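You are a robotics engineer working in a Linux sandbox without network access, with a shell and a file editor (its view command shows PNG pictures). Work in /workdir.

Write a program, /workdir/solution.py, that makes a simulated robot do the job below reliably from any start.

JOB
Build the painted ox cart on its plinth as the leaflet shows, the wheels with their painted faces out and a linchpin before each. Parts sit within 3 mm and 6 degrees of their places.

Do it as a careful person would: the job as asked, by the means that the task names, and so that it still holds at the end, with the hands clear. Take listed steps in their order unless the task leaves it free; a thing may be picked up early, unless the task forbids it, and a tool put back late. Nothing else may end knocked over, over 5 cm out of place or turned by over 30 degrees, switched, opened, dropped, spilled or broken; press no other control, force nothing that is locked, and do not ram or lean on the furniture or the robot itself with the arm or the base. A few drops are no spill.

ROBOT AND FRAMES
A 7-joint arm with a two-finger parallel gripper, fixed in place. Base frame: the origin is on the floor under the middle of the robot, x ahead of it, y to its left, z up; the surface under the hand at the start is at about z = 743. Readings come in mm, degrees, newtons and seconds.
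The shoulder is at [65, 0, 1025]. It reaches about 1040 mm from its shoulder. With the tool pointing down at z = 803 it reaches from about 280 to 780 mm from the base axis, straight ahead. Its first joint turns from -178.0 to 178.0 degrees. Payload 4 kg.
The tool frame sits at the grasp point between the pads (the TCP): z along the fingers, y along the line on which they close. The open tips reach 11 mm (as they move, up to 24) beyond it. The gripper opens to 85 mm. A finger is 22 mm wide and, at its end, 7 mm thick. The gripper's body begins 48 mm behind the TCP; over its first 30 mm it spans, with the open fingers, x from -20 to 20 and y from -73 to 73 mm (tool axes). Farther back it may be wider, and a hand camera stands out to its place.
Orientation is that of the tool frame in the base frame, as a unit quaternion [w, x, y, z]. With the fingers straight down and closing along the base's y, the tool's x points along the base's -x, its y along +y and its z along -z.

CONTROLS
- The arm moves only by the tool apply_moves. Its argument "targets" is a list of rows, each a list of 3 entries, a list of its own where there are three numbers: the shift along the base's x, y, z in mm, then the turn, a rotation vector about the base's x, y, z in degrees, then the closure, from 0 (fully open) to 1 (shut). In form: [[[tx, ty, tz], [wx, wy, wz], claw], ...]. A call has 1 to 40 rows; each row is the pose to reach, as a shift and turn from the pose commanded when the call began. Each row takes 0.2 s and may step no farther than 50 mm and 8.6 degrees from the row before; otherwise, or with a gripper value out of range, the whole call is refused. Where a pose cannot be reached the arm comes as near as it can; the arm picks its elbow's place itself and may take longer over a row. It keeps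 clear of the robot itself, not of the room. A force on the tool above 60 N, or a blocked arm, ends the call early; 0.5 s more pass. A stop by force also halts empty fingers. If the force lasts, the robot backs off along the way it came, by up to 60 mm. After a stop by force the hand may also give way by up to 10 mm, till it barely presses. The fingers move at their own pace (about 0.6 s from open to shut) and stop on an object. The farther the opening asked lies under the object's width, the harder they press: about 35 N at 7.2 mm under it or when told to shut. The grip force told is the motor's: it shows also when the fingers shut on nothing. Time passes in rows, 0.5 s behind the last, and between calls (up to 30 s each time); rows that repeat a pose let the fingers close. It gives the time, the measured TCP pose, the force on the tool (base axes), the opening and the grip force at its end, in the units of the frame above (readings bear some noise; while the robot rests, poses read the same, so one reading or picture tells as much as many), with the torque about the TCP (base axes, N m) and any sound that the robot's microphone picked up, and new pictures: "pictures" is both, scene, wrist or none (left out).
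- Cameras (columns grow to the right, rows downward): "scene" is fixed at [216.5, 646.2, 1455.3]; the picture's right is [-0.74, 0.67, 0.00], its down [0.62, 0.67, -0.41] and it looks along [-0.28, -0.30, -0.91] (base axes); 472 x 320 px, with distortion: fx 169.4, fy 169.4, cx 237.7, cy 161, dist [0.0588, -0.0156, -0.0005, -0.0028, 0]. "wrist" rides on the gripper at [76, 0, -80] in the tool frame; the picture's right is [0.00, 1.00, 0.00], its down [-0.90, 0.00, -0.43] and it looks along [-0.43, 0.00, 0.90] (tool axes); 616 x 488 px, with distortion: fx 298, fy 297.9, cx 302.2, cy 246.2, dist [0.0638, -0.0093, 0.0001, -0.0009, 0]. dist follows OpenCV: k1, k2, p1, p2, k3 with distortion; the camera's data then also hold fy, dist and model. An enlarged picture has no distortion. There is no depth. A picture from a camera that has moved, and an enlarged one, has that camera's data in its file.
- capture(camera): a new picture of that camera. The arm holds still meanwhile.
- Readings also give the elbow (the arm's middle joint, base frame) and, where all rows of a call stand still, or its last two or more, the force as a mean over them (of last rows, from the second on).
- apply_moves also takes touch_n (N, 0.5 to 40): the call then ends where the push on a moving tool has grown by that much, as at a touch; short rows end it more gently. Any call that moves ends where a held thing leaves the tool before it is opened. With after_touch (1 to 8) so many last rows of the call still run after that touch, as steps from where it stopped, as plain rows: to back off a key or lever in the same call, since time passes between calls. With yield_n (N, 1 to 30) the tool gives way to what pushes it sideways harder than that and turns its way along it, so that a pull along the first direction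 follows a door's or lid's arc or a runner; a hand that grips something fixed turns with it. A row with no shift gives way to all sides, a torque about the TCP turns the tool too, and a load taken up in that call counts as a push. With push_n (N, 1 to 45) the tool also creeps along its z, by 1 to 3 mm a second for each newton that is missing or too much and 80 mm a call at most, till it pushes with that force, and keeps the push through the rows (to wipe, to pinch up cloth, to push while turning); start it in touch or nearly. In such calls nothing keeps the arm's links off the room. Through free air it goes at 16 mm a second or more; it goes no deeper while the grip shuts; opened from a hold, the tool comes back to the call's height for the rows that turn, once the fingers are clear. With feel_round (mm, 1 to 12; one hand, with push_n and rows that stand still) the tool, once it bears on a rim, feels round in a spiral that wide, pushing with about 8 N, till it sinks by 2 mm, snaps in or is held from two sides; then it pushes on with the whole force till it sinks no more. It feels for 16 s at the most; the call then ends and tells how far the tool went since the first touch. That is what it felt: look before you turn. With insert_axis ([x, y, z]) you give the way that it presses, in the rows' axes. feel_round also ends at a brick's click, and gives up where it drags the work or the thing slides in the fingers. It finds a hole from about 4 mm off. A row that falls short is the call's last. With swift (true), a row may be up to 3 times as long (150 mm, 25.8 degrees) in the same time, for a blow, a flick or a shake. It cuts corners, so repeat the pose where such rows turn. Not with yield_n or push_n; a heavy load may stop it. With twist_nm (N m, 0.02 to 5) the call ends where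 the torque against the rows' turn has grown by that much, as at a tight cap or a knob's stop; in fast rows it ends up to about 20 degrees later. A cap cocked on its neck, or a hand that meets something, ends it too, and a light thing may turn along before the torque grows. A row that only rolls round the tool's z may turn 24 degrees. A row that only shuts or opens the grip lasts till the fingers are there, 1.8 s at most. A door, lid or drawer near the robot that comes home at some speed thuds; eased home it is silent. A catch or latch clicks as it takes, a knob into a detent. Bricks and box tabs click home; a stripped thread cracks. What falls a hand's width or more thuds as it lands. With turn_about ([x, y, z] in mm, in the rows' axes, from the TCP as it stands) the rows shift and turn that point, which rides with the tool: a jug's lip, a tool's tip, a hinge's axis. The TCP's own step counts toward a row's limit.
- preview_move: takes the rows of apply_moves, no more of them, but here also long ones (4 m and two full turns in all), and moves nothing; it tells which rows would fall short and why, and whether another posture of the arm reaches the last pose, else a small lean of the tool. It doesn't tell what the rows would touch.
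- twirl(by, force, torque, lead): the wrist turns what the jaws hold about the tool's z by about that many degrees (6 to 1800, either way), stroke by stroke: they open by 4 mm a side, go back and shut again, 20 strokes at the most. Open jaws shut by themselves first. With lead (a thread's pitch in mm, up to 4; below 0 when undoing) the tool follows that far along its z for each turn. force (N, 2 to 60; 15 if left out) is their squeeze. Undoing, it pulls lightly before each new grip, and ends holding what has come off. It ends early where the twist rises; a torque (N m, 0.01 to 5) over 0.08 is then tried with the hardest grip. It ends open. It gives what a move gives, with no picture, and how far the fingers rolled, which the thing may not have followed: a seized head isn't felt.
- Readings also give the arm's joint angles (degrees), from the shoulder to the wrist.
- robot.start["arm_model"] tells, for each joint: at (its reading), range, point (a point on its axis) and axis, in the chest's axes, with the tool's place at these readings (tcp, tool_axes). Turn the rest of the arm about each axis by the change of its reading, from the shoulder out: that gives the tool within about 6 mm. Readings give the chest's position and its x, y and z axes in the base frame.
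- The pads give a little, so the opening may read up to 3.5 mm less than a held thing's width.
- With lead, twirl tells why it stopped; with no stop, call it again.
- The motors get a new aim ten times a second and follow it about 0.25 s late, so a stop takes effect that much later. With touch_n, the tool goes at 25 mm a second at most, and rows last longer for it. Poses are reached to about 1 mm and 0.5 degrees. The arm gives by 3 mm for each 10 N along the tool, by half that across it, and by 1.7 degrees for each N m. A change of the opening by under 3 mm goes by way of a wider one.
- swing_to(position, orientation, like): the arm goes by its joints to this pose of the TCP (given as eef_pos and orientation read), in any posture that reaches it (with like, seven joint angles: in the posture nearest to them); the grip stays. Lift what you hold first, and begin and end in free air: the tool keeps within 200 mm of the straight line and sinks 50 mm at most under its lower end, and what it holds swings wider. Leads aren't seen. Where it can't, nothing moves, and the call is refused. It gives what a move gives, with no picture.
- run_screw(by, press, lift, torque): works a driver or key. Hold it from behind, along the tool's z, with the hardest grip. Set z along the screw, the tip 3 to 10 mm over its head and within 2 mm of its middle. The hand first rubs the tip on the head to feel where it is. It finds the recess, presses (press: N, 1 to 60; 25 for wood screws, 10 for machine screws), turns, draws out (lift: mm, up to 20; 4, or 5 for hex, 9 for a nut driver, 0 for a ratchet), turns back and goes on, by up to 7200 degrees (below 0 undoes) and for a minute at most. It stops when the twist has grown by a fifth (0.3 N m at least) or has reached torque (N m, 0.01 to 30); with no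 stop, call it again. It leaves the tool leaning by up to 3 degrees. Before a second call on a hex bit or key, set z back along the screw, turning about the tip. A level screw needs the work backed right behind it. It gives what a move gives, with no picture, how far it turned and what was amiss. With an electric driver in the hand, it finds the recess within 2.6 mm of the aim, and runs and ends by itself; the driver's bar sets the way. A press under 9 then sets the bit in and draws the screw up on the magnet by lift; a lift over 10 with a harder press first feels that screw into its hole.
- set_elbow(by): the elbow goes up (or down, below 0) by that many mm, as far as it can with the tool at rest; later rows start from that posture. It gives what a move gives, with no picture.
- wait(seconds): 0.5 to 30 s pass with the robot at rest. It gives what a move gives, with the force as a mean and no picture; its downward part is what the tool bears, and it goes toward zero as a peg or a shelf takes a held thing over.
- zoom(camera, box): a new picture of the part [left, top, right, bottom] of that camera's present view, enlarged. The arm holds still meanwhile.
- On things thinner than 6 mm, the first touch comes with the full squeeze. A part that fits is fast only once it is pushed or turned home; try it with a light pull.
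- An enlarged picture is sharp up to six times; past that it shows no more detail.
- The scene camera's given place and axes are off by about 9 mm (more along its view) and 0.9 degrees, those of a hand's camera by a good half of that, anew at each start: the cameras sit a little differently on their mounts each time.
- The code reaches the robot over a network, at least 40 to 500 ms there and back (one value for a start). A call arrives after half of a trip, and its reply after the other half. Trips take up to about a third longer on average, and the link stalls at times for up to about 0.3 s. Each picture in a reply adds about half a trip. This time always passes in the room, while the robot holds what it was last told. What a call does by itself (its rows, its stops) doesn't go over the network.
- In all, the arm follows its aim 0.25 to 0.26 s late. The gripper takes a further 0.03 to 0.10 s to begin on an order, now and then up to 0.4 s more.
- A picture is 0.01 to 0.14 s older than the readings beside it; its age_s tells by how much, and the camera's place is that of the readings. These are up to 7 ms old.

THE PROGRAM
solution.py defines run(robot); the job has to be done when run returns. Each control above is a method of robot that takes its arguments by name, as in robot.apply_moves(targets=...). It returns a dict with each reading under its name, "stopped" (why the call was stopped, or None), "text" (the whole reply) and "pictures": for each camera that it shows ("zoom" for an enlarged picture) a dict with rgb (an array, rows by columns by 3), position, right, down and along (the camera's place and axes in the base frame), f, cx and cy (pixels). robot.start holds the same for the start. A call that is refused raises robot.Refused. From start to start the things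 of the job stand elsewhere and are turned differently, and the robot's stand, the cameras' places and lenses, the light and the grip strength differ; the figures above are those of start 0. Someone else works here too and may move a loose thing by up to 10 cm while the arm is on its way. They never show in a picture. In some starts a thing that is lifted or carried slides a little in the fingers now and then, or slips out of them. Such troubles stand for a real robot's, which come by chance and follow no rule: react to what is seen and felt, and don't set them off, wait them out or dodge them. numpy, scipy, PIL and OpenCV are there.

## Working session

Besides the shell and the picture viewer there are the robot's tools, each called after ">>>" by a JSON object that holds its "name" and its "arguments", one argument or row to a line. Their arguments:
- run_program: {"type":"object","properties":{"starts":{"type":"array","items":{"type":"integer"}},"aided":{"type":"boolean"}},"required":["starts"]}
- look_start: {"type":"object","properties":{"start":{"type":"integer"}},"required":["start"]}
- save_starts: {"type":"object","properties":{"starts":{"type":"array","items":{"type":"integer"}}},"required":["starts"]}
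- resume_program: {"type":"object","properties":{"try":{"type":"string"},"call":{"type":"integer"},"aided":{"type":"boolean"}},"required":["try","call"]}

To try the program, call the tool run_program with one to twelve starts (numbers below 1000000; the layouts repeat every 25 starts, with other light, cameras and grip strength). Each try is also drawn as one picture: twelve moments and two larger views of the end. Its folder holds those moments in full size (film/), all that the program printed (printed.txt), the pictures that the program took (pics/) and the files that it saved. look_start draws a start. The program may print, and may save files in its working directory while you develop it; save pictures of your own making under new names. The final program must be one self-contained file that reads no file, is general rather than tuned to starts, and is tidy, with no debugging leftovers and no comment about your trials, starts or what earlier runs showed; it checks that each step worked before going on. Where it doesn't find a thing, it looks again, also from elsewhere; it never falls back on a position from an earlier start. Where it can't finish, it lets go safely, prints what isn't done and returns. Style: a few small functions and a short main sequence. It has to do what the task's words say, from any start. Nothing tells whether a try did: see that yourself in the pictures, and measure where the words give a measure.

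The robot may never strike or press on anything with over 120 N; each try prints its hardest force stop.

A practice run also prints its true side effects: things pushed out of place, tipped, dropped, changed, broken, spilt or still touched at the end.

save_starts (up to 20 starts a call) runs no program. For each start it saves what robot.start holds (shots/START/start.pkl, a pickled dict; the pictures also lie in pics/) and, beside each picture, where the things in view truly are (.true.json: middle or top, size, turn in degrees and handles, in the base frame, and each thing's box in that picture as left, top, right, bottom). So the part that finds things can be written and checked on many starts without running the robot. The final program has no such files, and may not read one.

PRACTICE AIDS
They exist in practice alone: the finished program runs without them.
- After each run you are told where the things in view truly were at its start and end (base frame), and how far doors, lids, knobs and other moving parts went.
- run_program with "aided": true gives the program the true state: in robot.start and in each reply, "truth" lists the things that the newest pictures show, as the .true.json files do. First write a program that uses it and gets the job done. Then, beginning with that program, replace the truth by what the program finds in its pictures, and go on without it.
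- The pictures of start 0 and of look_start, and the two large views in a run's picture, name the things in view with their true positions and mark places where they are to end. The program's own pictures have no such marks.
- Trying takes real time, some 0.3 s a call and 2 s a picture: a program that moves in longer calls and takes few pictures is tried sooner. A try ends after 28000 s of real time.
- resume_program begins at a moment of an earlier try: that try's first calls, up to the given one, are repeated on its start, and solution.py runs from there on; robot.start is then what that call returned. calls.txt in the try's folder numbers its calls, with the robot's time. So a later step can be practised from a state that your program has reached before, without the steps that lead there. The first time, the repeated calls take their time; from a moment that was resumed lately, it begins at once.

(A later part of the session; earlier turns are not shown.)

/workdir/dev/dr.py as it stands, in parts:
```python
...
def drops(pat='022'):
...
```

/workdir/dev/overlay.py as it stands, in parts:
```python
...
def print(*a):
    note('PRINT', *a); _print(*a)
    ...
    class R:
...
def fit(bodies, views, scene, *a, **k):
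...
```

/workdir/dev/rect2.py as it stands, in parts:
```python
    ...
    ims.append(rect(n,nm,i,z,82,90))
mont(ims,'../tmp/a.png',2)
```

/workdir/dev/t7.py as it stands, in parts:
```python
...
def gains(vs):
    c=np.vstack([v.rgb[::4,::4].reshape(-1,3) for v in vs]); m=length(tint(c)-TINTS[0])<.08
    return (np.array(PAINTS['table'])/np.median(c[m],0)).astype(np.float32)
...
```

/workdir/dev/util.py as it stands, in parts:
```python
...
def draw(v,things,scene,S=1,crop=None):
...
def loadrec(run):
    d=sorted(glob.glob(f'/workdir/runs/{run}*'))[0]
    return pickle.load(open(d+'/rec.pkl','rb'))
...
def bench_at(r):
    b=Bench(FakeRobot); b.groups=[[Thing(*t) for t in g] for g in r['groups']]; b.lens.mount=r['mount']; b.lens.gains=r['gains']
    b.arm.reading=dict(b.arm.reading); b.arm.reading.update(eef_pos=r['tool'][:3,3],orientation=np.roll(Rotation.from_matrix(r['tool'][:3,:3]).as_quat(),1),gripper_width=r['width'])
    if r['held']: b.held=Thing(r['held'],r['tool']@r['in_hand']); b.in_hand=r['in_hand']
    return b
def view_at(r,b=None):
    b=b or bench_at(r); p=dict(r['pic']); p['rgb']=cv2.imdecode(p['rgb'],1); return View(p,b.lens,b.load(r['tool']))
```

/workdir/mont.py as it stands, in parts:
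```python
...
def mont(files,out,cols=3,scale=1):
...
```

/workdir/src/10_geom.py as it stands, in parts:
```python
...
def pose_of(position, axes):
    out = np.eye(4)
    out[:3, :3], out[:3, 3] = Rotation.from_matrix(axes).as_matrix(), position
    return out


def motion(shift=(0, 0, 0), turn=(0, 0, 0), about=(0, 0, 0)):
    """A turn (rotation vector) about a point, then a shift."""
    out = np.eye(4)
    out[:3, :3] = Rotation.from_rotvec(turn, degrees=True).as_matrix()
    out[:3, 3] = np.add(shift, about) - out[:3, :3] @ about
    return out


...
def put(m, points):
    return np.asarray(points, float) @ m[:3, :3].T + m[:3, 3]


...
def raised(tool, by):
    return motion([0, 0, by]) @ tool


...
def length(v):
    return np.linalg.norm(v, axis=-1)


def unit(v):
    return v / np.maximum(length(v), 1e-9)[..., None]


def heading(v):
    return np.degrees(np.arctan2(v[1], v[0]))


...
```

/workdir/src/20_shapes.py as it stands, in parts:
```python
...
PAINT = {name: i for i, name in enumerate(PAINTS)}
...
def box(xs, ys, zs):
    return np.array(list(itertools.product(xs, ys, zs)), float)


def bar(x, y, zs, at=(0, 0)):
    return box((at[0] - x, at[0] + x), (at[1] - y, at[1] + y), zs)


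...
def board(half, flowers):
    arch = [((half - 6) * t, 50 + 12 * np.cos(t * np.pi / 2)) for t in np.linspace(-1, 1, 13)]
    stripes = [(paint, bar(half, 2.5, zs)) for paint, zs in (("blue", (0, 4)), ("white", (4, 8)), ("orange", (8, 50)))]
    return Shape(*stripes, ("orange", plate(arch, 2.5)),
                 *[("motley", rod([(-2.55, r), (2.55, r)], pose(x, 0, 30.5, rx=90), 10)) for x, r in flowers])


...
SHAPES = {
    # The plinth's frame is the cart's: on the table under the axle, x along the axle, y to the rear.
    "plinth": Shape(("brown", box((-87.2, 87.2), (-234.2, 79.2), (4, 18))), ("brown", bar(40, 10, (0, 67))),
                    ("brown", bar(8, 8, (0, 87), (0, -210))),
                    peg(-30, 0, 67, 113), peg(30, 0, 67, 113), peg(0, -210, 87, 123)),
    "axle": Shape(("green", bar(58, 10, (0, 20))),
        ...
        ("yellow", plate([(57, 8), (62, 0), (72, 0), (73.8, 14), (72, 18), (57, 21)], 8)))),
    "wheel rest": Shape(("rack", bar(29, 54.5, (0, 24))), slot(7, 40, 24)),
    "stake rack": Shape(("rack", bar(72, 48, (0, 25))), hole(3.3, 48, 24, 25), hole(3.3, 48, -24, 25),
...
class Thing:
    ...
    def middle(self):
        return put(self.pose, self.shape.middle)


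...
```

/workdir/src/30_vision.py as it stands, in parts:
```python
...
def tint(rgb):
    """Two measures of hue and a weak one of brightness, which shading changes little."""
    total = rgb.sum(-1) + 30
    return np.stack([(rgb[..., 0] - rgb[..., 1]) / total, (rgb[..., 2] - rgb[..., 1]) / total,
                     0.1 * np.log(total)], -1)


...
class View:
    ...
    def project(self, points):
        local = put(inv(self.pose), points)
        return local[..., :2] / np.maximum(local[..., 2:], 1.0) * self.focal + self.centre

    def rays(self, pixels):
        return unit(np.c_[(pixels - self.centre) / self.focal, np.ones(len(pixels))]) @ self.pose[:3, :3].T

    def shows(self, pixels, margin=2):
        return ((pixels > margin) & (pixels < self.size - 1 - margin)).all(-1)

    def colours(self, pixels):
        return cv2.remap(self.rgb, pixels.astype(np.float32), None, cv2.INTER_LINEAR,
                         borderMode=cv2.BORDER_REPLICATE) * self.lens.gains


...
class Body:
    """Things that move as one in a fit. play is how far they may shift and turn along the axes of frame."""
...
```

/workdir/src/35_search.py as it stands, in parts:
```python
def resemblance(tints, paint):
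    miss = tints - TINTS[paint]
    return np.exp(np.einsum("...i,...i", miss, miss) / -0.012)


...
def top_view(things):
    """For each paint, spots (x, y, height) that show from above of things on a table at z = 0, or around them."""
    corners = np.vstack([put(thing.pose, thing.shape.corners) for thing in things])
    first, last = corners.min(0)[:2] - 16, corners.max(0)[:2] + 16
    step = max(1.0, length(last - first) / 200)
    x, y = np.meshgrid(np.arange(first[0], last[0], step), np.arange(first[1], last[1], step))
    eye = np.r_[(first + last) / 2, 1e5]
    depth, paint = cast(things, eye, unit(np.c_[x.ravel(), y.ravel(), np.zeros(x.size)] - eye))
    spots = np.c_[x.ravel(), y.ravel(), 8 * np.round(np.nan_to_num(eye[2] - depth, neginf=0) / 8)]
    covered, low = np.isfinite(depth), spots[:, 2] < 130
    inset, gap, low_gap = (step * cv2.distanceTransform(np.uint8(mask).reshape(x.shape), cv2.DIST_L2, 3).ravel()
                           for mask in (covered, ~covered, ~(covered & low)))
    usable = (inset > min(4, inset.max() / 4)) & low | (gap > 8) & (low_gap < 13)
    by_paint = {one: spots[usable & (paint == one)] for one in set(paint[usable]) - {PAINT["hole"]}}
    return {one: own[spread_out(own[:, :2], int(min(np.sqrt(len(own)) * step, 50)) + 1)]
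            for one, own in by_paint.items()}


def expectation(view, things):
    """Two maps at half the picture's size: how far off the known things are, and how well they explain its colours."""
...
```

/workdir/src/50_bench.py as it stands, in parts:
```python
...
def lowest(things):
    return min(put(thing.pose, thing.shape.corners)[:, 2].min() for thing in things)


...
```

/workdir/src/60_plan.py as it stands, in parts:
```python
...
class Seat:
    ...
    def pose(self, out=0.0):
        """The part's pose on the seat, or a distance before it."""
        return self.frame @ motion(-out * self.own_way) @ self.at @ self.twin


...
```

```bash
cd /workdir && python - <<'E'
p='src/20_shapes.py'; s=open(p).read()
s=s.replace('bar(29, 54.5, (0, 24))','bar(29.5, 54.5, (0, 24))').replace('50 + 12 * np.cos','50 + 11.5 * np.cos')
open(p,'w').write(s)
p='src/35_search.py'; s=open(p).read()
s=s.replace('''def resemblance(tints, paint):
    miss''','''def resemblance(tints, paint):
    if paint == PAINT["motley"]:
        return 0.5 * (1 - resemblance(tints, PAINT["table"]))
    miss''')
s=s.replace('''    by_paint = {one: spots[usable & (paint == one)] for one in set(paint[usable]) - {PAINT["hole"]}}''','''    by_paint = {one: spots[usable & (paint == one)] for one in set(paint[usable]) - {PAINT["hole"], PAINT["motley"]}}''')
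open(p,'w').write(s)
E
cat > src/37_locate.py <<'E'
def table_area(view, bare):
    """A mask of the table in a map, at half the picture's size, of how much each pixel looks like it."""
    _, labels, stats, _ = cv2.connectedComponentsWithStats(cv2.erode(np.uint8(bare > 0.8), np.ones((5, 5))))
    inside = np.argwhere((labels > 0) & (stats[labels, cv2.CC_STAT_AREA] > 150))[:, ::-1]
    area = np.zeros(bare.shape, np.uint8)
    if len(inside):
        cv2.fillConvexPoly(area, cv2.convexHull(np.int32(inside)), 1)
    return cv2.dilate(area, np.ones((21, 21))) > 0


class Evidence:
    """For each paint and pixel of a picture: how much better that paint explains it than the known things do."""

    def __init__(self, view, known, table):
        pixels = np.mgrid[0:view.size[0]:2, 0:view.size[1]:2].T
        self.view, self.eye, tints = view, np.float32(view.pose[:3, 3]), tint(view.colours(pixels))
        depth, explained = expectation(view, known)
        drop = -view.rays(pixels.reshape(-1, 2))[:, 2].reshape(depth.shape)
        to_table = (self.eye[2] - table) / np.maximum(drop, 0.01)
        bare = resemblance(tints, PAINT["table"])
        explained = np.maximum(np.maximum(explained, bare), 0.6 * (~table_area(view, bare) & (depth > to_table)))
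        free = cv2.remap(view.free, np.float32(pixels / 4), None, cv2.INTER_LINEAR)
        self.depth = np.float32(np.minimum(depth, to_table))
        self.gains = np.float32([free * np.log((resemblance(tints, paint) + 0.08) / (explained + 0.08))
                                 for paint in PAINT.values()])

    def at(self, points, paints):
        """The gain of these paints at these points; none where they are hidden."""
        pixels = self.view.project(points)
        column, row = np.moveaxis(np.int32(np.clip(pixels / 2 + 0.5, 0, self.view.size // 2 - 1)), -1, 0)
        seen = self.view.shows(pixels) & (self.depth[row, column] > length(points - self.eye) - 8)
        return seen * self.gains[paints, row, column]


def support(shape, middles, turns, evidence, every=1):
    """How much the pictures speak for a shape at each of many poses."""
    points, normals, paints = (one[::every] for one in shape.skin)
    axes = np.float32(np.swapaxes(turns, 1, 2))
    points, normals = points @ axes + np.float32(middles[:, None]), normals @ axes
    return sum((np.maximum(np.einsum("ijk,ijk->ij", normals, unit(one.eye - points)), 0)
                * one.at(points, paints)).mean(1) for one in evidence)


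def first_guesses(shape, evidence, table, rng, count):
    """Poses that have some point of the shape where the pictures show its paint and nothing known explains it."""
    points, _, paints = shape.skin
    own, spots = rng.integers(len(points), size=(len(evidence), 60000)), []
    for one in evidence:
        pixels = rng.uniform(0, one.view.size - 1, (60000, 2))
        reach = one.depth[tuple(np.int32(pixels / 2).T[::-1])] - rng.exponential(25, 60000)
        spots.append(one.eye + one.view.rays(pixels) * reach[:, None])
    own, spots = own.ravel(), np.vstack(spots)
    merit = sum(one.at(spots, paints[own]) for one in evidence) + rng.gumbel(size=len(own)) * 0.7
    best = np.argsort(-merit * (spots[:, 2] > table))[:count]
    square = Rotation.from_rotvec(rng.uniform(0, 7, (count, 1)) * [0, 0, 1]) * SQUARE_TURNS[rng.integers(24, size=count)]
    turns = (Rotation.from_rotvec(rng.normal(size=(count, 3)) * rng.choice([0.02, 0.6], (count, 1))) * square)
    return spots[best] - turns.apply(points[own[best]]), turns.as_matrix()


def climb(shape, middles, turns, evidence, table, rng, scales, every):
    """Nudges many poses at random by these scales in turn, and keeps each nudge that the pictures favour."""
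    hull = shape.corners[ConvexHull(shape.corners).vertices] - shape.middle
    scores = np.full(len(middles), -np.inf)
    for scale in (0, *scales):
        nudge = rng.normal(size=(len(middles), 6)) * scale * (rng.random((len(middles), 6)) < 0.5)
        new_turns = turns @ Rotation.from_rotvec(nudge[:, 3:] / length(np.cross(np.eye(3), shape.high - shape.middle))
                                                 ).as_matrix()
        new_middles = middles + nudge[:, :3]
        new_middles[:, 2] = np.maximum(new_middles[:, 2], table - (new_turns[:, 2] @ hull.T).min(1))
        new_scores = support(shape, new_middles, new_turns, evidence, every)
        better = new_scores > scores
        middles[better], turns[better], scores[better] = new_middles[better], new_turns[better], new_scores[better]
    order = np.argsort(-scores)
    return middles[order], turns[order], scores[order]


def distinct(shape, middles, turns, count):
    """The indices of the first so many poses that differ from each other by some mm at least."""
    marks, chosen = box(*zip(shape.low - shape.middle, shape.high - shape.middle)) @ np.swapaxes(turns, 1, 2), []
    marks += middles[:, None]
    for i in range(len(marks)):
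        if len(chosen) < count and (length(marks[chosen] - marks[i]).max(1) > 10).all():
            chosen.append(i)
    return chosen


SQUARE_TURNS = Rotation.create_group("O")


def locate(name, views, known, table, hints):
    """Finds a part however it lies among known things, trying some poses too: gives a rating and its pose."""
    shape, rng = SHAPES[name], np.random.default_rng(len(views))
    evidence = [Evidence(view, known, table) for view in views]
    middles, turns = first_guesses(shape, evidence, table, rng, 1500)
    size = shape.radius ** 0.5
    middles, turns, _ = climb(shape, middles, turns, evidence, table, rng, [1.5 * size] * 12, 3)
    middles, turns, _ = climb(shape, middles[:300], turns[:300], evidence, table, rng, np.linspace(size, 2, 40), 2)
    best = distinct(shape, middles, turns, 8)
    flips = [flip for flip in SQUARE_TURNS.as_matrix()
             if np.abs(flip @ (shape.high - shape.middle)) @ unit(shape.high - shape.middle) > 0.9 * shape.radius]
    middles = np.array([middles[i] for i in best for _ in flips] + [put(hint, shape.middle) for hint in hints])
    turns = np.array([turns[i] @ flip for i in best for flip in flips] + [hint[:3, :3] for hint in hints])
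    middles, turns, scores = climb(shape, middles, turns, evidence, table, rng, np.geomspace(0.6 * size, 1, 70), 1)
    starts = [pose_of(middles[i] - turns[i] @ shape.middle, turns[i]) for i in distinct(shape, middles, turns, 10)]
    found = []
    for start in [*starts, *hints]:
        part = Thing(name, start)
        quality = fit([Body([part], [5, 5, 5, 10, 10, 10])], views, known, (5, 3, 1.5, 1))
        colour = support(shape, part.middle[None], part.pose[None, :3, :3], evidence)[0]
        found.append((quality * np.clip(colour / max(scores[0], 0.03 * len(views)), 0.01, 1) ** 0.5, part.pose, quality, colour))
    return max(found, key=lambda entry: entry[0])
E
cat > dev/l1.py <<'E'
from dr import *
E=list(drops()); sel=sys.argv[1:]; ims=[]; res={}
for k,e in enumerate(E):
    if sel and not (e['name'].replace(' ','_') in sel or str(k) in sel): continue
    t=e['truth']
    if not t: continue
    b=bench_at(e['recs'][0]); V=[view_at(r,b) for r in e['recs']]
    for g in b.groups:
        if g[0].name=='wheel rest': g[0].pose=g[0].pose@pose(3)
    known=b.things
    # earlier dropped parts are not known to the bench: add them as found
    known+= [Thing(n,P) for (run,n,P) in res.get('all',[]) if run==e['run']]
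    t0=time.time(); r,P,q,c=locate(e['name'],V,known,743.6,[])
    th=Thing(e['name'],P); res.setdefault('all',[]).append((e['run'],e['name'],P))
    tilt=np.degrees(np.arccos(abs(P[2,0 if e['name']=='wheel' else 2])))
    print(k,e['run'][4:],e['name'],len(V),'r%.2f q%.2f c%.2f'%(r,q,c),'err',(th.middle-t['centre']).round(1),'tilt %.0f/%d'%(tilt,t['tilt']),'t%.0f'%(time.time()-t0),'BAD' if length(th.middle-t['centre'])>3.5 else '',flush=True)
    row=[]
    for v in V[:3]:
        u=v.project(th.middle if len(sel)==0 else np.array(t['centre'])).astype(int); im=draw(v,[th],known,1); im=np.pad(im,((100,100),(100,100),(0,0))); u=np.clip(u,0,v.size); row.append(im[u[1]:u[1]+200,u[0]:u[0]+200].copy())
    cv2.putText(row[0],str(k),(5,20),0,.7,(255,255,0),2); ims+=row+[row[0]*0]*(3-len(row))
mont(ims[:36],'../tmp/a.png',6)
E
cd dev && time python l1.py 2>&1 | cut -c1-110
```

```text
1 start10 stake 3 r0.87 q0.89 c1.18 err [-1.3  0.9 -0. ] tilt 69/111 t3 
2 start10 short board 3 r0.48 q0.52 c0.14 err [ 257.5 -109.7  -29.1] tilt 89/0 t3 BAD
3 start10 stake 3 r0.81 q0.84 c0.47 err [-1.4  0.7  2.3] tilt 1/0 t3 
4 start10 wheel 3 r0.77 q0.81 c0.29 err [-1.   0.1  0.7] tilt 90/91 t3 
5 start10 wheel 3 r0.64 q0.64 c0.26 err [-0.7  0.1  2. ] tilt 90/90 t4 
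6 start10 axle 2 r0.57 q0.57 c0.76 err [ 3.7 -4.2 -6.8] tilt 84/0 t3 BAD
7 start10 pole 3 r0.87 q0.88 c1.58 err [-2.2  0.4  1.5] tilt 87/0 t4 
8 start10 linchpin 3 r0.27 q0.28 c2.03 err [174.  112.5   7.8] tilt 53/90 t3 BAD
10 start11 stake 3 r0.85 q0.89 c0.55 err [1.2 0.1 2.1] tilt 1/0 t3 
11 start11 long board 2 r0.26 q0.38 c0.03 err [199.5 -72.2  -2.3] tilt 4/0 t2 BAD
12 start11 short board 3 r0.37 q0.40 c0.10 err [-197.5   90.5   11.9] tilt 31/0 t3 BAD
13 start11 stake 3 r0.85 q0.87 c0.50 err [ 1.6 -0.2  2.8] tilt 1/0 t3 
14 start11 wheel 3 r0.62 q0.64 c0.86 err [ 1.2 -0.5  1.2] tilt 1/3 t3 
15 start11 wheel 3 r0.24 q0.33 c0.09 err [23.9 35.8 51.7] tilt 78/2 t4 BAD
16 start11 pole 3 r0.72 q0.72 c1.45 err [0.8 0.3 1.1] tilt 89/90 t4 
17 start11 linchpin 3 r0.89 q0.90 c1.72 err [1.4 0.1 0.9] tilt 90/90 t3 
18 start14 stake 3 r0.88 q0.90 c0.49 err [-1.6  0.3  2.3] tilt 0/0 t3 
19 start14 long board 3 r0.62 q0.67 c0.09 err [-4.5 11.3 -5.9] tilt 6/0 t3 BAD
20 start14 short board 3 r0.16 q0.27 c0.03 err [-247.5   12.8   17. ] tilt 36/0 t3 BAD
21 start14 stake 3 r0.84 q0.84 c0.44 err [-1.8  0.   2.2] tilt 0/0 t3 
22 start14 wheel 3 r0.86 q0.86 c0.34 err [-1.6  0.1  0.2] tilt 90/90 t3 
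23 start14 wheel 3 r0.80 q0.85 c0.47 err [-0.9  0.6  1. ] tilt 43/44 t3 
24 start14 axle 2 r0.88 q0.89 c0.69 err [-1.7  0.7  0.1] tilt 0/180 t2 
25 start14 pole 3 r0.81 q0.83 c1.26 err [-1.2 -0.   0.5] tilt 1/0 t3 
26 start16 yoke 2 r0.89 q0.89 c1.10 err [-0.4 -1.4  1.9] tilt 0/0 t2 
27 start16 stake 3 r0.83 q0.87 c0.52 err [-0.6 -0.8  2.6] tilt 0/0 t3 
28 start16 short board 3 r0.64 q0.73 c0.20 err [88.9 14.4 -2.9] tilt 60/51 t4 BAD
29 start16 stake 3 r0.78 q0.81 c0.53 err [-0.8 -1.6  2.6] tilt 0/0 t3 
30 start16 wheel 3 r0.63 q0.64 c1.25 err [-0.3 -1.1  0.8] tilt 2/179 t3 
31 start16 wheel 3 r0.70 q0.71 c1.92 err [-0.6 -1.3  0.9] tilt 1/180 t3 
32 start16 axle 2 r0.56 q0.56 c0.75 err [-0.5 -4.3 -4.4] tilt 42/0 t2 BAD
33 start16 pole 3 r0.69 q0.70 c1.42 err [-0.4 -1.   1.2] tilt 2/0 t3 
34 start16 linchpin 3 r0.29 q0.31 c0.41 err [866.2 162.3 748.3] tilt 74/90 t3 BAD
35 start19 stake 3 r0.90 q0.95 c0.50 err [-0.3  0.3  1.9] tilt 1/0 t3 
36 start19 long board 2 r0.29 q0.42 c0.04 err [-224.9 -191.7   13.2] tilt 35/0 t2 BAD
37 start19 short board 3 r0.64 q0.79 c0.07 err [-1.  -0.1  2.3] tilt 6/7 t3 
38 start19 stake 3 r0.85 q0.92 c0.45 err [-1.1  0.4  1.6] tilt 0/0 t3 
39 start19 wheel 3 r0.82 q0.83 c0.26 err [-1.   0.5  0.7] tilt 90/90 t4 
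40 start19 wheel 3 r0.28 q0.40 c0.07 err [-205.6  581.2    1.5] tilt 77/90 t4 BAD
41 start19 axle 2 r0.47 q0.47 c0.76 err [-1.2 -0.2 -2.8] tilt 1/0 t3 
42 start19 pole 3 r0.84 q0.85 c1.34 err [-1.   0.   0.6] tilt 2/0 t4 
43 start19 linchpin 3 r0.87 q0.88 c1.65 err [-0.9  0.4  0. ] tilt 90/90 t3 
44 start22 stake 3 r0.92 q0.93 c0.61 err [-1.3 -0.2  2.2] tilt 0/0 t3 
45 start22 short board 2 r0.14 q0.46 c0.01 err [-231.     9.4  -15.8] tilt 74/0 t2 BAD
46 start22 stake 3 r0.84 q0.84 c0.41 err [-0.5  0.3  2.4] tilt 0/0 t3 
47 start22 wheel 3 r0.82 q0.84 c0.34 err [-0.8 -0.2  1.2] tilt 90/90 t4 
48 start22 wheel 3 r0.92 q0.94 c0.42 err [-0.8  0.1  0.2] tilt 90/90 t4 
49 start22 axle 3 r0.91 q0.97 c0.79 err [-1.2  0.3  0.3] tilt 0/0 t4 
50 start22 pole 3 r0.95 q0.95 c1.57 err [-1.4  0.7  0.4] tilt 3/0 t4 
51 start22 linchpin 3 r0.84 q0.85 c1.48 err [-0.5 -0.3  1. ] tilt 89/90 t4 
53 start6 stake 3 r0.89 q0.95 c0.51 err [-1.1  0.2  2. ] tilt 0/0 t4 
54 start6 long board 3 r0.62 q0.83 c0.10 err [-1.7  0.5  0.9] tilt 32/33 t3 
55 start6 short board 3 r0.26 q0.37 c0.04 err [-182.   186.1   -0.4] tilt 37/4 t3 BAD
56 start6 stake 3 r0.89 q0.90 c0.59 err [-0.5  0.5  1.5] tilt 0/0 t3 
57 start6 wheel 3 r0.54 q0.62 c0.45 err [-0.7  0.4  0.7] tilt 2/3 t3 
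58 start6 wheel 3 r0.89 q0.91 c0.69 err [-1.1  0.6  0.3] tilt 90/90 t3 
59 start6 axle 3 r0.91 q0.94 c0.49 err [-0.6  0.9  0.3] tilt 0/0 t3 
60 start6 pole 3 r0.99 q0.99 c1.62 err [-0.6  0.3  0.5] tilt 4/0 t3 
61 start6 linchpin 3 r0.75 q0.76 c1.71 err [-0.9  0.3  0.2] tilt 89/90 t3 
62 start9 stake 3 r0.93 q0.93 c0.55 err [-1.4  0.3  2. ] tilt 0/0 t3 
63 start9 long board 2 r0.21 q0.26 c0.05 err [  6.2 -11.2  -7.1] tilt 15/7 t2 BAD
64 start9 short board 3 r0.46 q0.52 c0.07 err [-9.6  8.4 -1.5] tilt 9/0 t3 BAD
65 start9 stake 3 r0.85 q0.87 c0.49 err [-0.9  0.3  1.9] tilt 0/0 t3 
66 start9 wheel 3 r0.68 q0.73 c0.89 err [-1.2  0.3  0.4] tilt 2/179 t3 
67 start9 wheel 3 r0.84 q0.86 c1.58 err [-0.8 -0.1 -0.3] tilt 18/162 t3 
68 start9 pole 3 r0.85 q0.88 c1.29 err [-1.6 -0.   0.5] tilt 1/0 t3 
real	3m28.450s
user	4m10.665s
sys	0m4.847s
```

```bash
cd /workdir/dev && python l1.py 6 32 41 15 40 34 28 19 63 64 55 12 2>&1 | cut -c1-110
```

```text
6 start10 axle 2 r0.53 q0.53 c0.77 err [ 3.6 -4.2 -6.5] tilt 89/0 t3 BAD
12 start11 short board 3 r0.29 q0.37 c0.08 err [260.  -37.9   0. ] tilt 58/0 t4 BAD
15 start11 wheel 3 r0.73 q0.79 c0.20 err [0.8 0.3 1.1] tilt 2/2 t3 
19 start14 long board 3 r0.66 q0.81 c0.08 err [-1.8 -0.1 -5.4] tilt 4/0 t4 BAD
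28 start16 short board 3 r0.38 q0.40 c0.10 err [-33.5 176.2  -5.1] tilt 24/51 t4 BAD
32 start16 axle 2 r0.51 q0.52 c0.70 err [-1.  -1.2 -2.7] tilt 2/0 t2 
34 start16 linchpin 3 r0.37 q0.39 c1.81 err [836.   43.3 746.6] tilt 70/90 t3 BAD
40 start19 wheel 3 r0.26 q0.29 c0.11 err [-208.4  594.8  -20.4] tilt 37/90 t3 BAD
41 start19 axle 2 r0.54 q0.54 c0.75 err [ 1.7 -1.3 -4.1] tilt 43/0 t3 BAD
55 start6 short board 3 r0.58 q0.66 c0.09 err [-2.3  5.   0.5] tilt 8/4 t4 BAD
63 start9 long board 2 r0.61 q0.61 c0.09 err [  3.9 -11.1  -3.3] tilt 13/7 t3 BAD
64 start9 short board 3 r0.10 q0.13 c0.13 err [ -56.9 -164.9    2.6] tilt 15/0 t4 BAD
```

View /workdir/tmp/a.png

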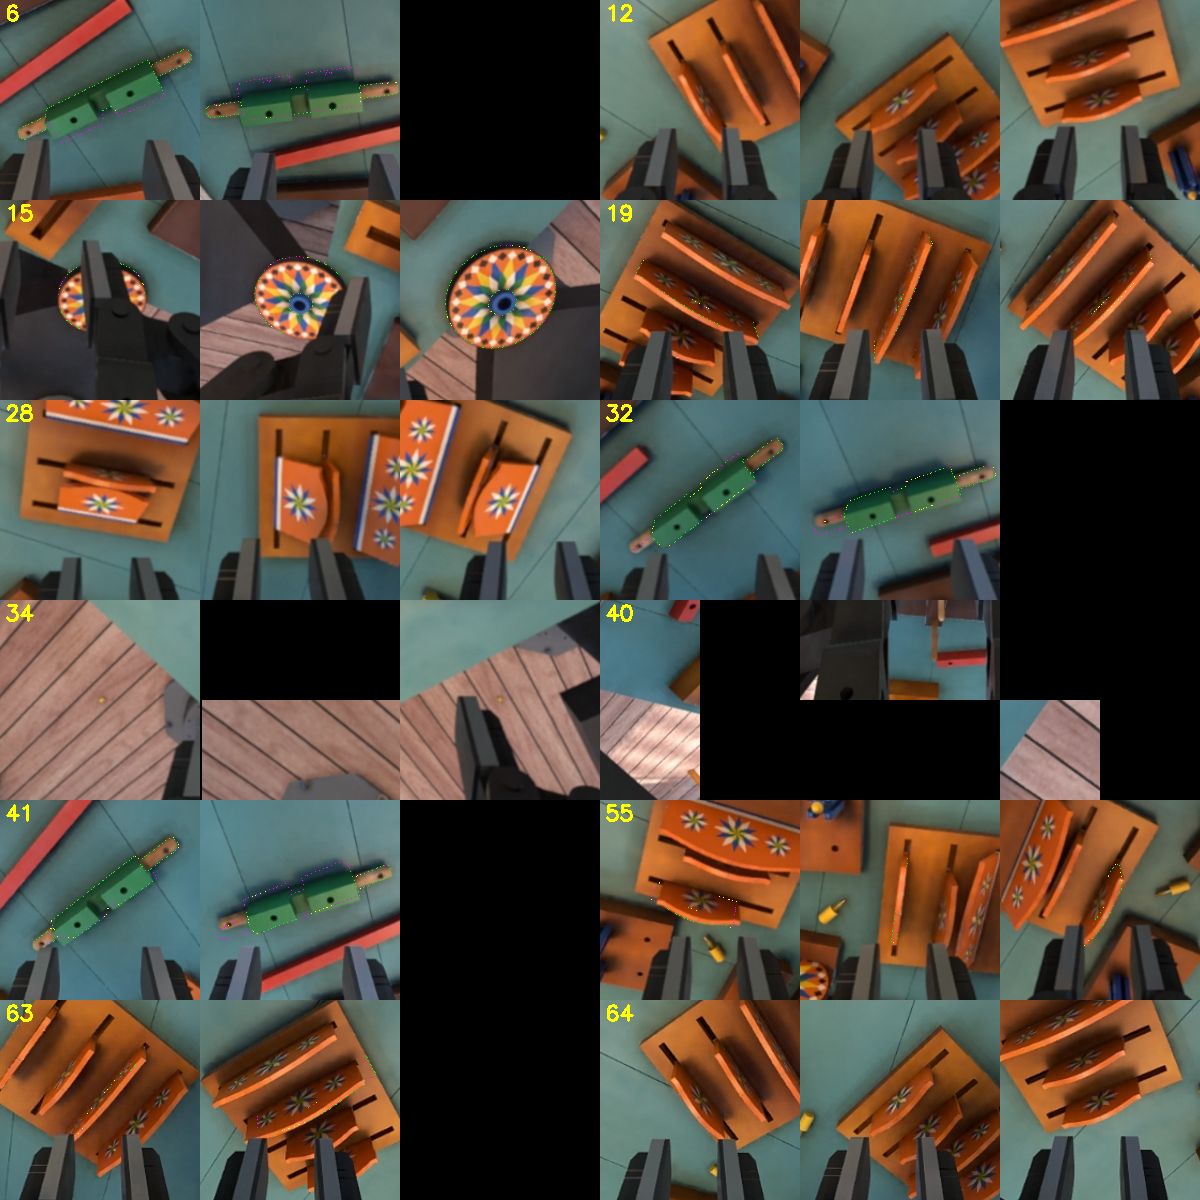

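```bash
cd /workdir && python - <<'E'
p='src/37_locate.py'; s=open(p).read()
a=s.index('SQUARE_TURNS = Rotation')
s=s[:a]+'''def rolled_up(name, at):
    """The same pose, but that a round part is rolled about its axis to a set side up."""
    up = at[2, :3]
    rolls = {"wheel": pose(rx=heading([up[2], -up[1]])), "linchpin": pose(rz=heading(-up))}
    return at @ rolls.get(name, pose())


def laid_flat(name, at, table):
    """The nearest pose with one of a part's axes upright, and on the table if it is about there."""
    part = Thing(name, rolled_up(name, at))
    k = np.abs(part.pose[2, :3]).argmax()
    axis = part.pose[:3, k] * np.sign(part.pose[2, k])
    turn = unit(np.cross(axis, [0, 0, 1])) * np.degrees(np.arccos(min(axis[2], 1)))
    part.pose = motion(turn=turn, about=part.middle) @ part.pose
    sink = table - lowest([part])
    return raised(part.pose, sink) if sink > -4 else part.pose


def likely_poses(shape, evidence, table, hints):
    """Some poses that the colours speak for, the best first, and how much they speak for that one."""
    rng, size, half = np.random.default_rng(len(evidence)), shape.radius ** 0.5, shape.high - shape.middle
    middles, turns = first_guesses(shape, evidence, table, rng, 1500)
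    middles, turns, _ = climb(shape, middles, turns, evidence, table, rng, [1.5 * size] * 12, 3)
    middles, turns, _ = climb(shape, middles[:300], turns[:300], evidence, table, rng, np.linspace(size, 2, 40), 2)
    best = distinct(shape, middles, turns, 8)
    flips = [flip for flip in SQUARE_TURNS.as_matrix() if np.abs(flip @ half) @ unit(half) > 0.9 * shape.radius]
    middles = np.array([middles[i] for i in best for _ in flips] + [put(hint, shape.middle) for hint in hints])
    turns = np.array([turns[i] @ flip for i in best for flip in flips] + [hint[:3, :3] for hint in hints])
    middles, turns, scores = climb(shape, middles, turns, evidence, table, rng, np.geomspace(0.6 * size, 1, 70), 1)
    best = distinct(shape, middles, turns, 10)
    return [pose_of(middles[i] - turns[i] @ shape.middle, turns[i]) for i in best], scores[0]


def locate(name, views, known, table, hints):
    """Finds a part however it lies among known things, trying the hinted poses too: gives a rating and its pose."""
    shape, evidence = SHAPES[name], [Evidence(view, known, table) for view in views]
    starts, best_colour = likely_poses(shape, evidence, table, hints)

    def attempt(start, play, bonus):
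        part = Thing(name, start)
        quality = fit([Body([part], play)], views, known, (6, 3, 1.5, 1))
        colour = support(shape, part.middle[None], part.pose[None, :3, :3], evidence)[0]
        share = np.clip(colour / max(best_colour, 0.03 * len(views)), 0.01, 1)
        return quality * share ** 0.5 + bonus, rolled_up(name, part.pose)

    found = [attempt(start, TUMBLING, 0) for start in [*starts, *hints]]
    for flat in [laid_flat(name, at, table) for _, at in found]:
        on_table = lowest([Thing(name, flat)]) < table + 0.1
        found.append(attempt(flat, [5, 5, 0 if on_table else 5, 0, 0, 10], 0.04 + 0.06 * on_table))
    return max(found, key=lambda entry: entry[0])
'''
s='''SQUARE_TURNS = Rotation.create_group("O")
TUMBLING = [5, 5, 5, 10, 10, 10]


'''+s
open(p,'w').write(s+'\n\n')
p='dev/l1.py'; s=open(p).read()
s=s.replace("t0=time.time(); r,P,q,c=locate(e['name'],V,known,743.6,[])","""R=loadrec(e['run']); H=[P for r in R[:e['views'][0]] for g in r['groups'] for n,P in g if n==e['name'] and length(put(P,SHAPES[n].middle)-e['p0'])<3][-1:]
    t0=time.time(); r,P=locate(e['name'],V,known,743.6,H)""").replace("'r%.2f q%.2f c%.2f'%(r,q,c)","'r%.2f'%r")
open(p,'w').write(s)
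E
cd dev && python l1.py axle long_board short_board 15 8 3 14 57 2>&1 | cut -c1-110
```

```text
2 start10 short board 3 r0.45 err [292.8 -88.3 -31.8] tilt 90/0 t3 BAD
3 start10 stake 3 r0.79 err [ 52.7  94.  -34.1] tilt 69/0 t4 BAD
6 start10 axle 2 r0.62 err [ 3.6 -4.1 -6.4] tilt 90/0 t3 BAD
8 start10 linchpin 3 r0.40 err [172.  111.6  11.1] tilt 90/90 t3 BAD
11 start11 long board 2 r0.75 err [ 3.8 -0.6 -3.6] tilt 0/0 t3 BAD
12 start11 short board 3 r0.51 err [ 0.8 -0.1  1.7] tilt 0/0 t3 
/workdir/dev/l1.py:16: RuntimeWarning: invalid value encountered in arccos
  tilt=np.degrees(np.arccos(abs(P[2,0 if e['name']=='wheel' else 2])))
14 start11 wheel 3 r0.63 err [ 1.2 -0.6  1.1] tilt nan/3 t4 
15 start11 wheel 3 r0.69 err [0.6 0.5 1.7] tilt 0/2 t4 
19 start14 long board 3 r0.57 err [-1.6 -0.2 -5.4] tilt 4/0 t4 BAD
20 start14 short board 3 r0.60 err [-2.1 -0.1  0.7] tilt 0/0 t4 
24 start14 axle 2 r0.97 err [-1.7  0.6  0.6] tilt 0/180 t3 
28 start16 short board 3 r0.35 err [-33.6 177.   -7.1] tilt 23/51 t4 BAD
32 start16 axle 2 r0.99 err [-1.2 -1.3  0.6] tilt 0/0 t3 
36 start19 long board 2 r0.27 err [-288.3 -192.4  -16.3] tilt 73/0 t3 BAD
37 start19 short board 3 r0.64 err [-1.1 -0.3  1.7] tilt 6/7 t4 
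41 start19 axle 2 r1.01 err [-1.  -0.   0.6] tilt 0/0 t3 
45 start22 short board 2 r0.58 err [-1.3  0.6  1.6] tilt 0/0 t3 
49 start22 axle 3 r1.05 err [-1.1  0.3  0.6] tilt 0/0 t4 
54 start6 long board 3 r0.61 err [-1.7  0.5  0.8] tilt 32/33 t4 
55 start6 short board 3 r0.77 err [-2.9  0.5  1.1] tilt 0/4 t3 
57 start6 wheel 3 r0.56 err [-0.6  0.7  1.2] tilt 2/3 t4 
59 start6 axle 3 r0.92 err [-0.7  0.8  0.6] tilt 0/0 t3 
63 start9 long board 2 r0.84 err [-2.6  0.3 -3.6] tilt 0/7 t2 BAD
64 start9 short board 3 r0.40 err [-1.1 -0.1  1.5] tilt 0/0 t3 
```

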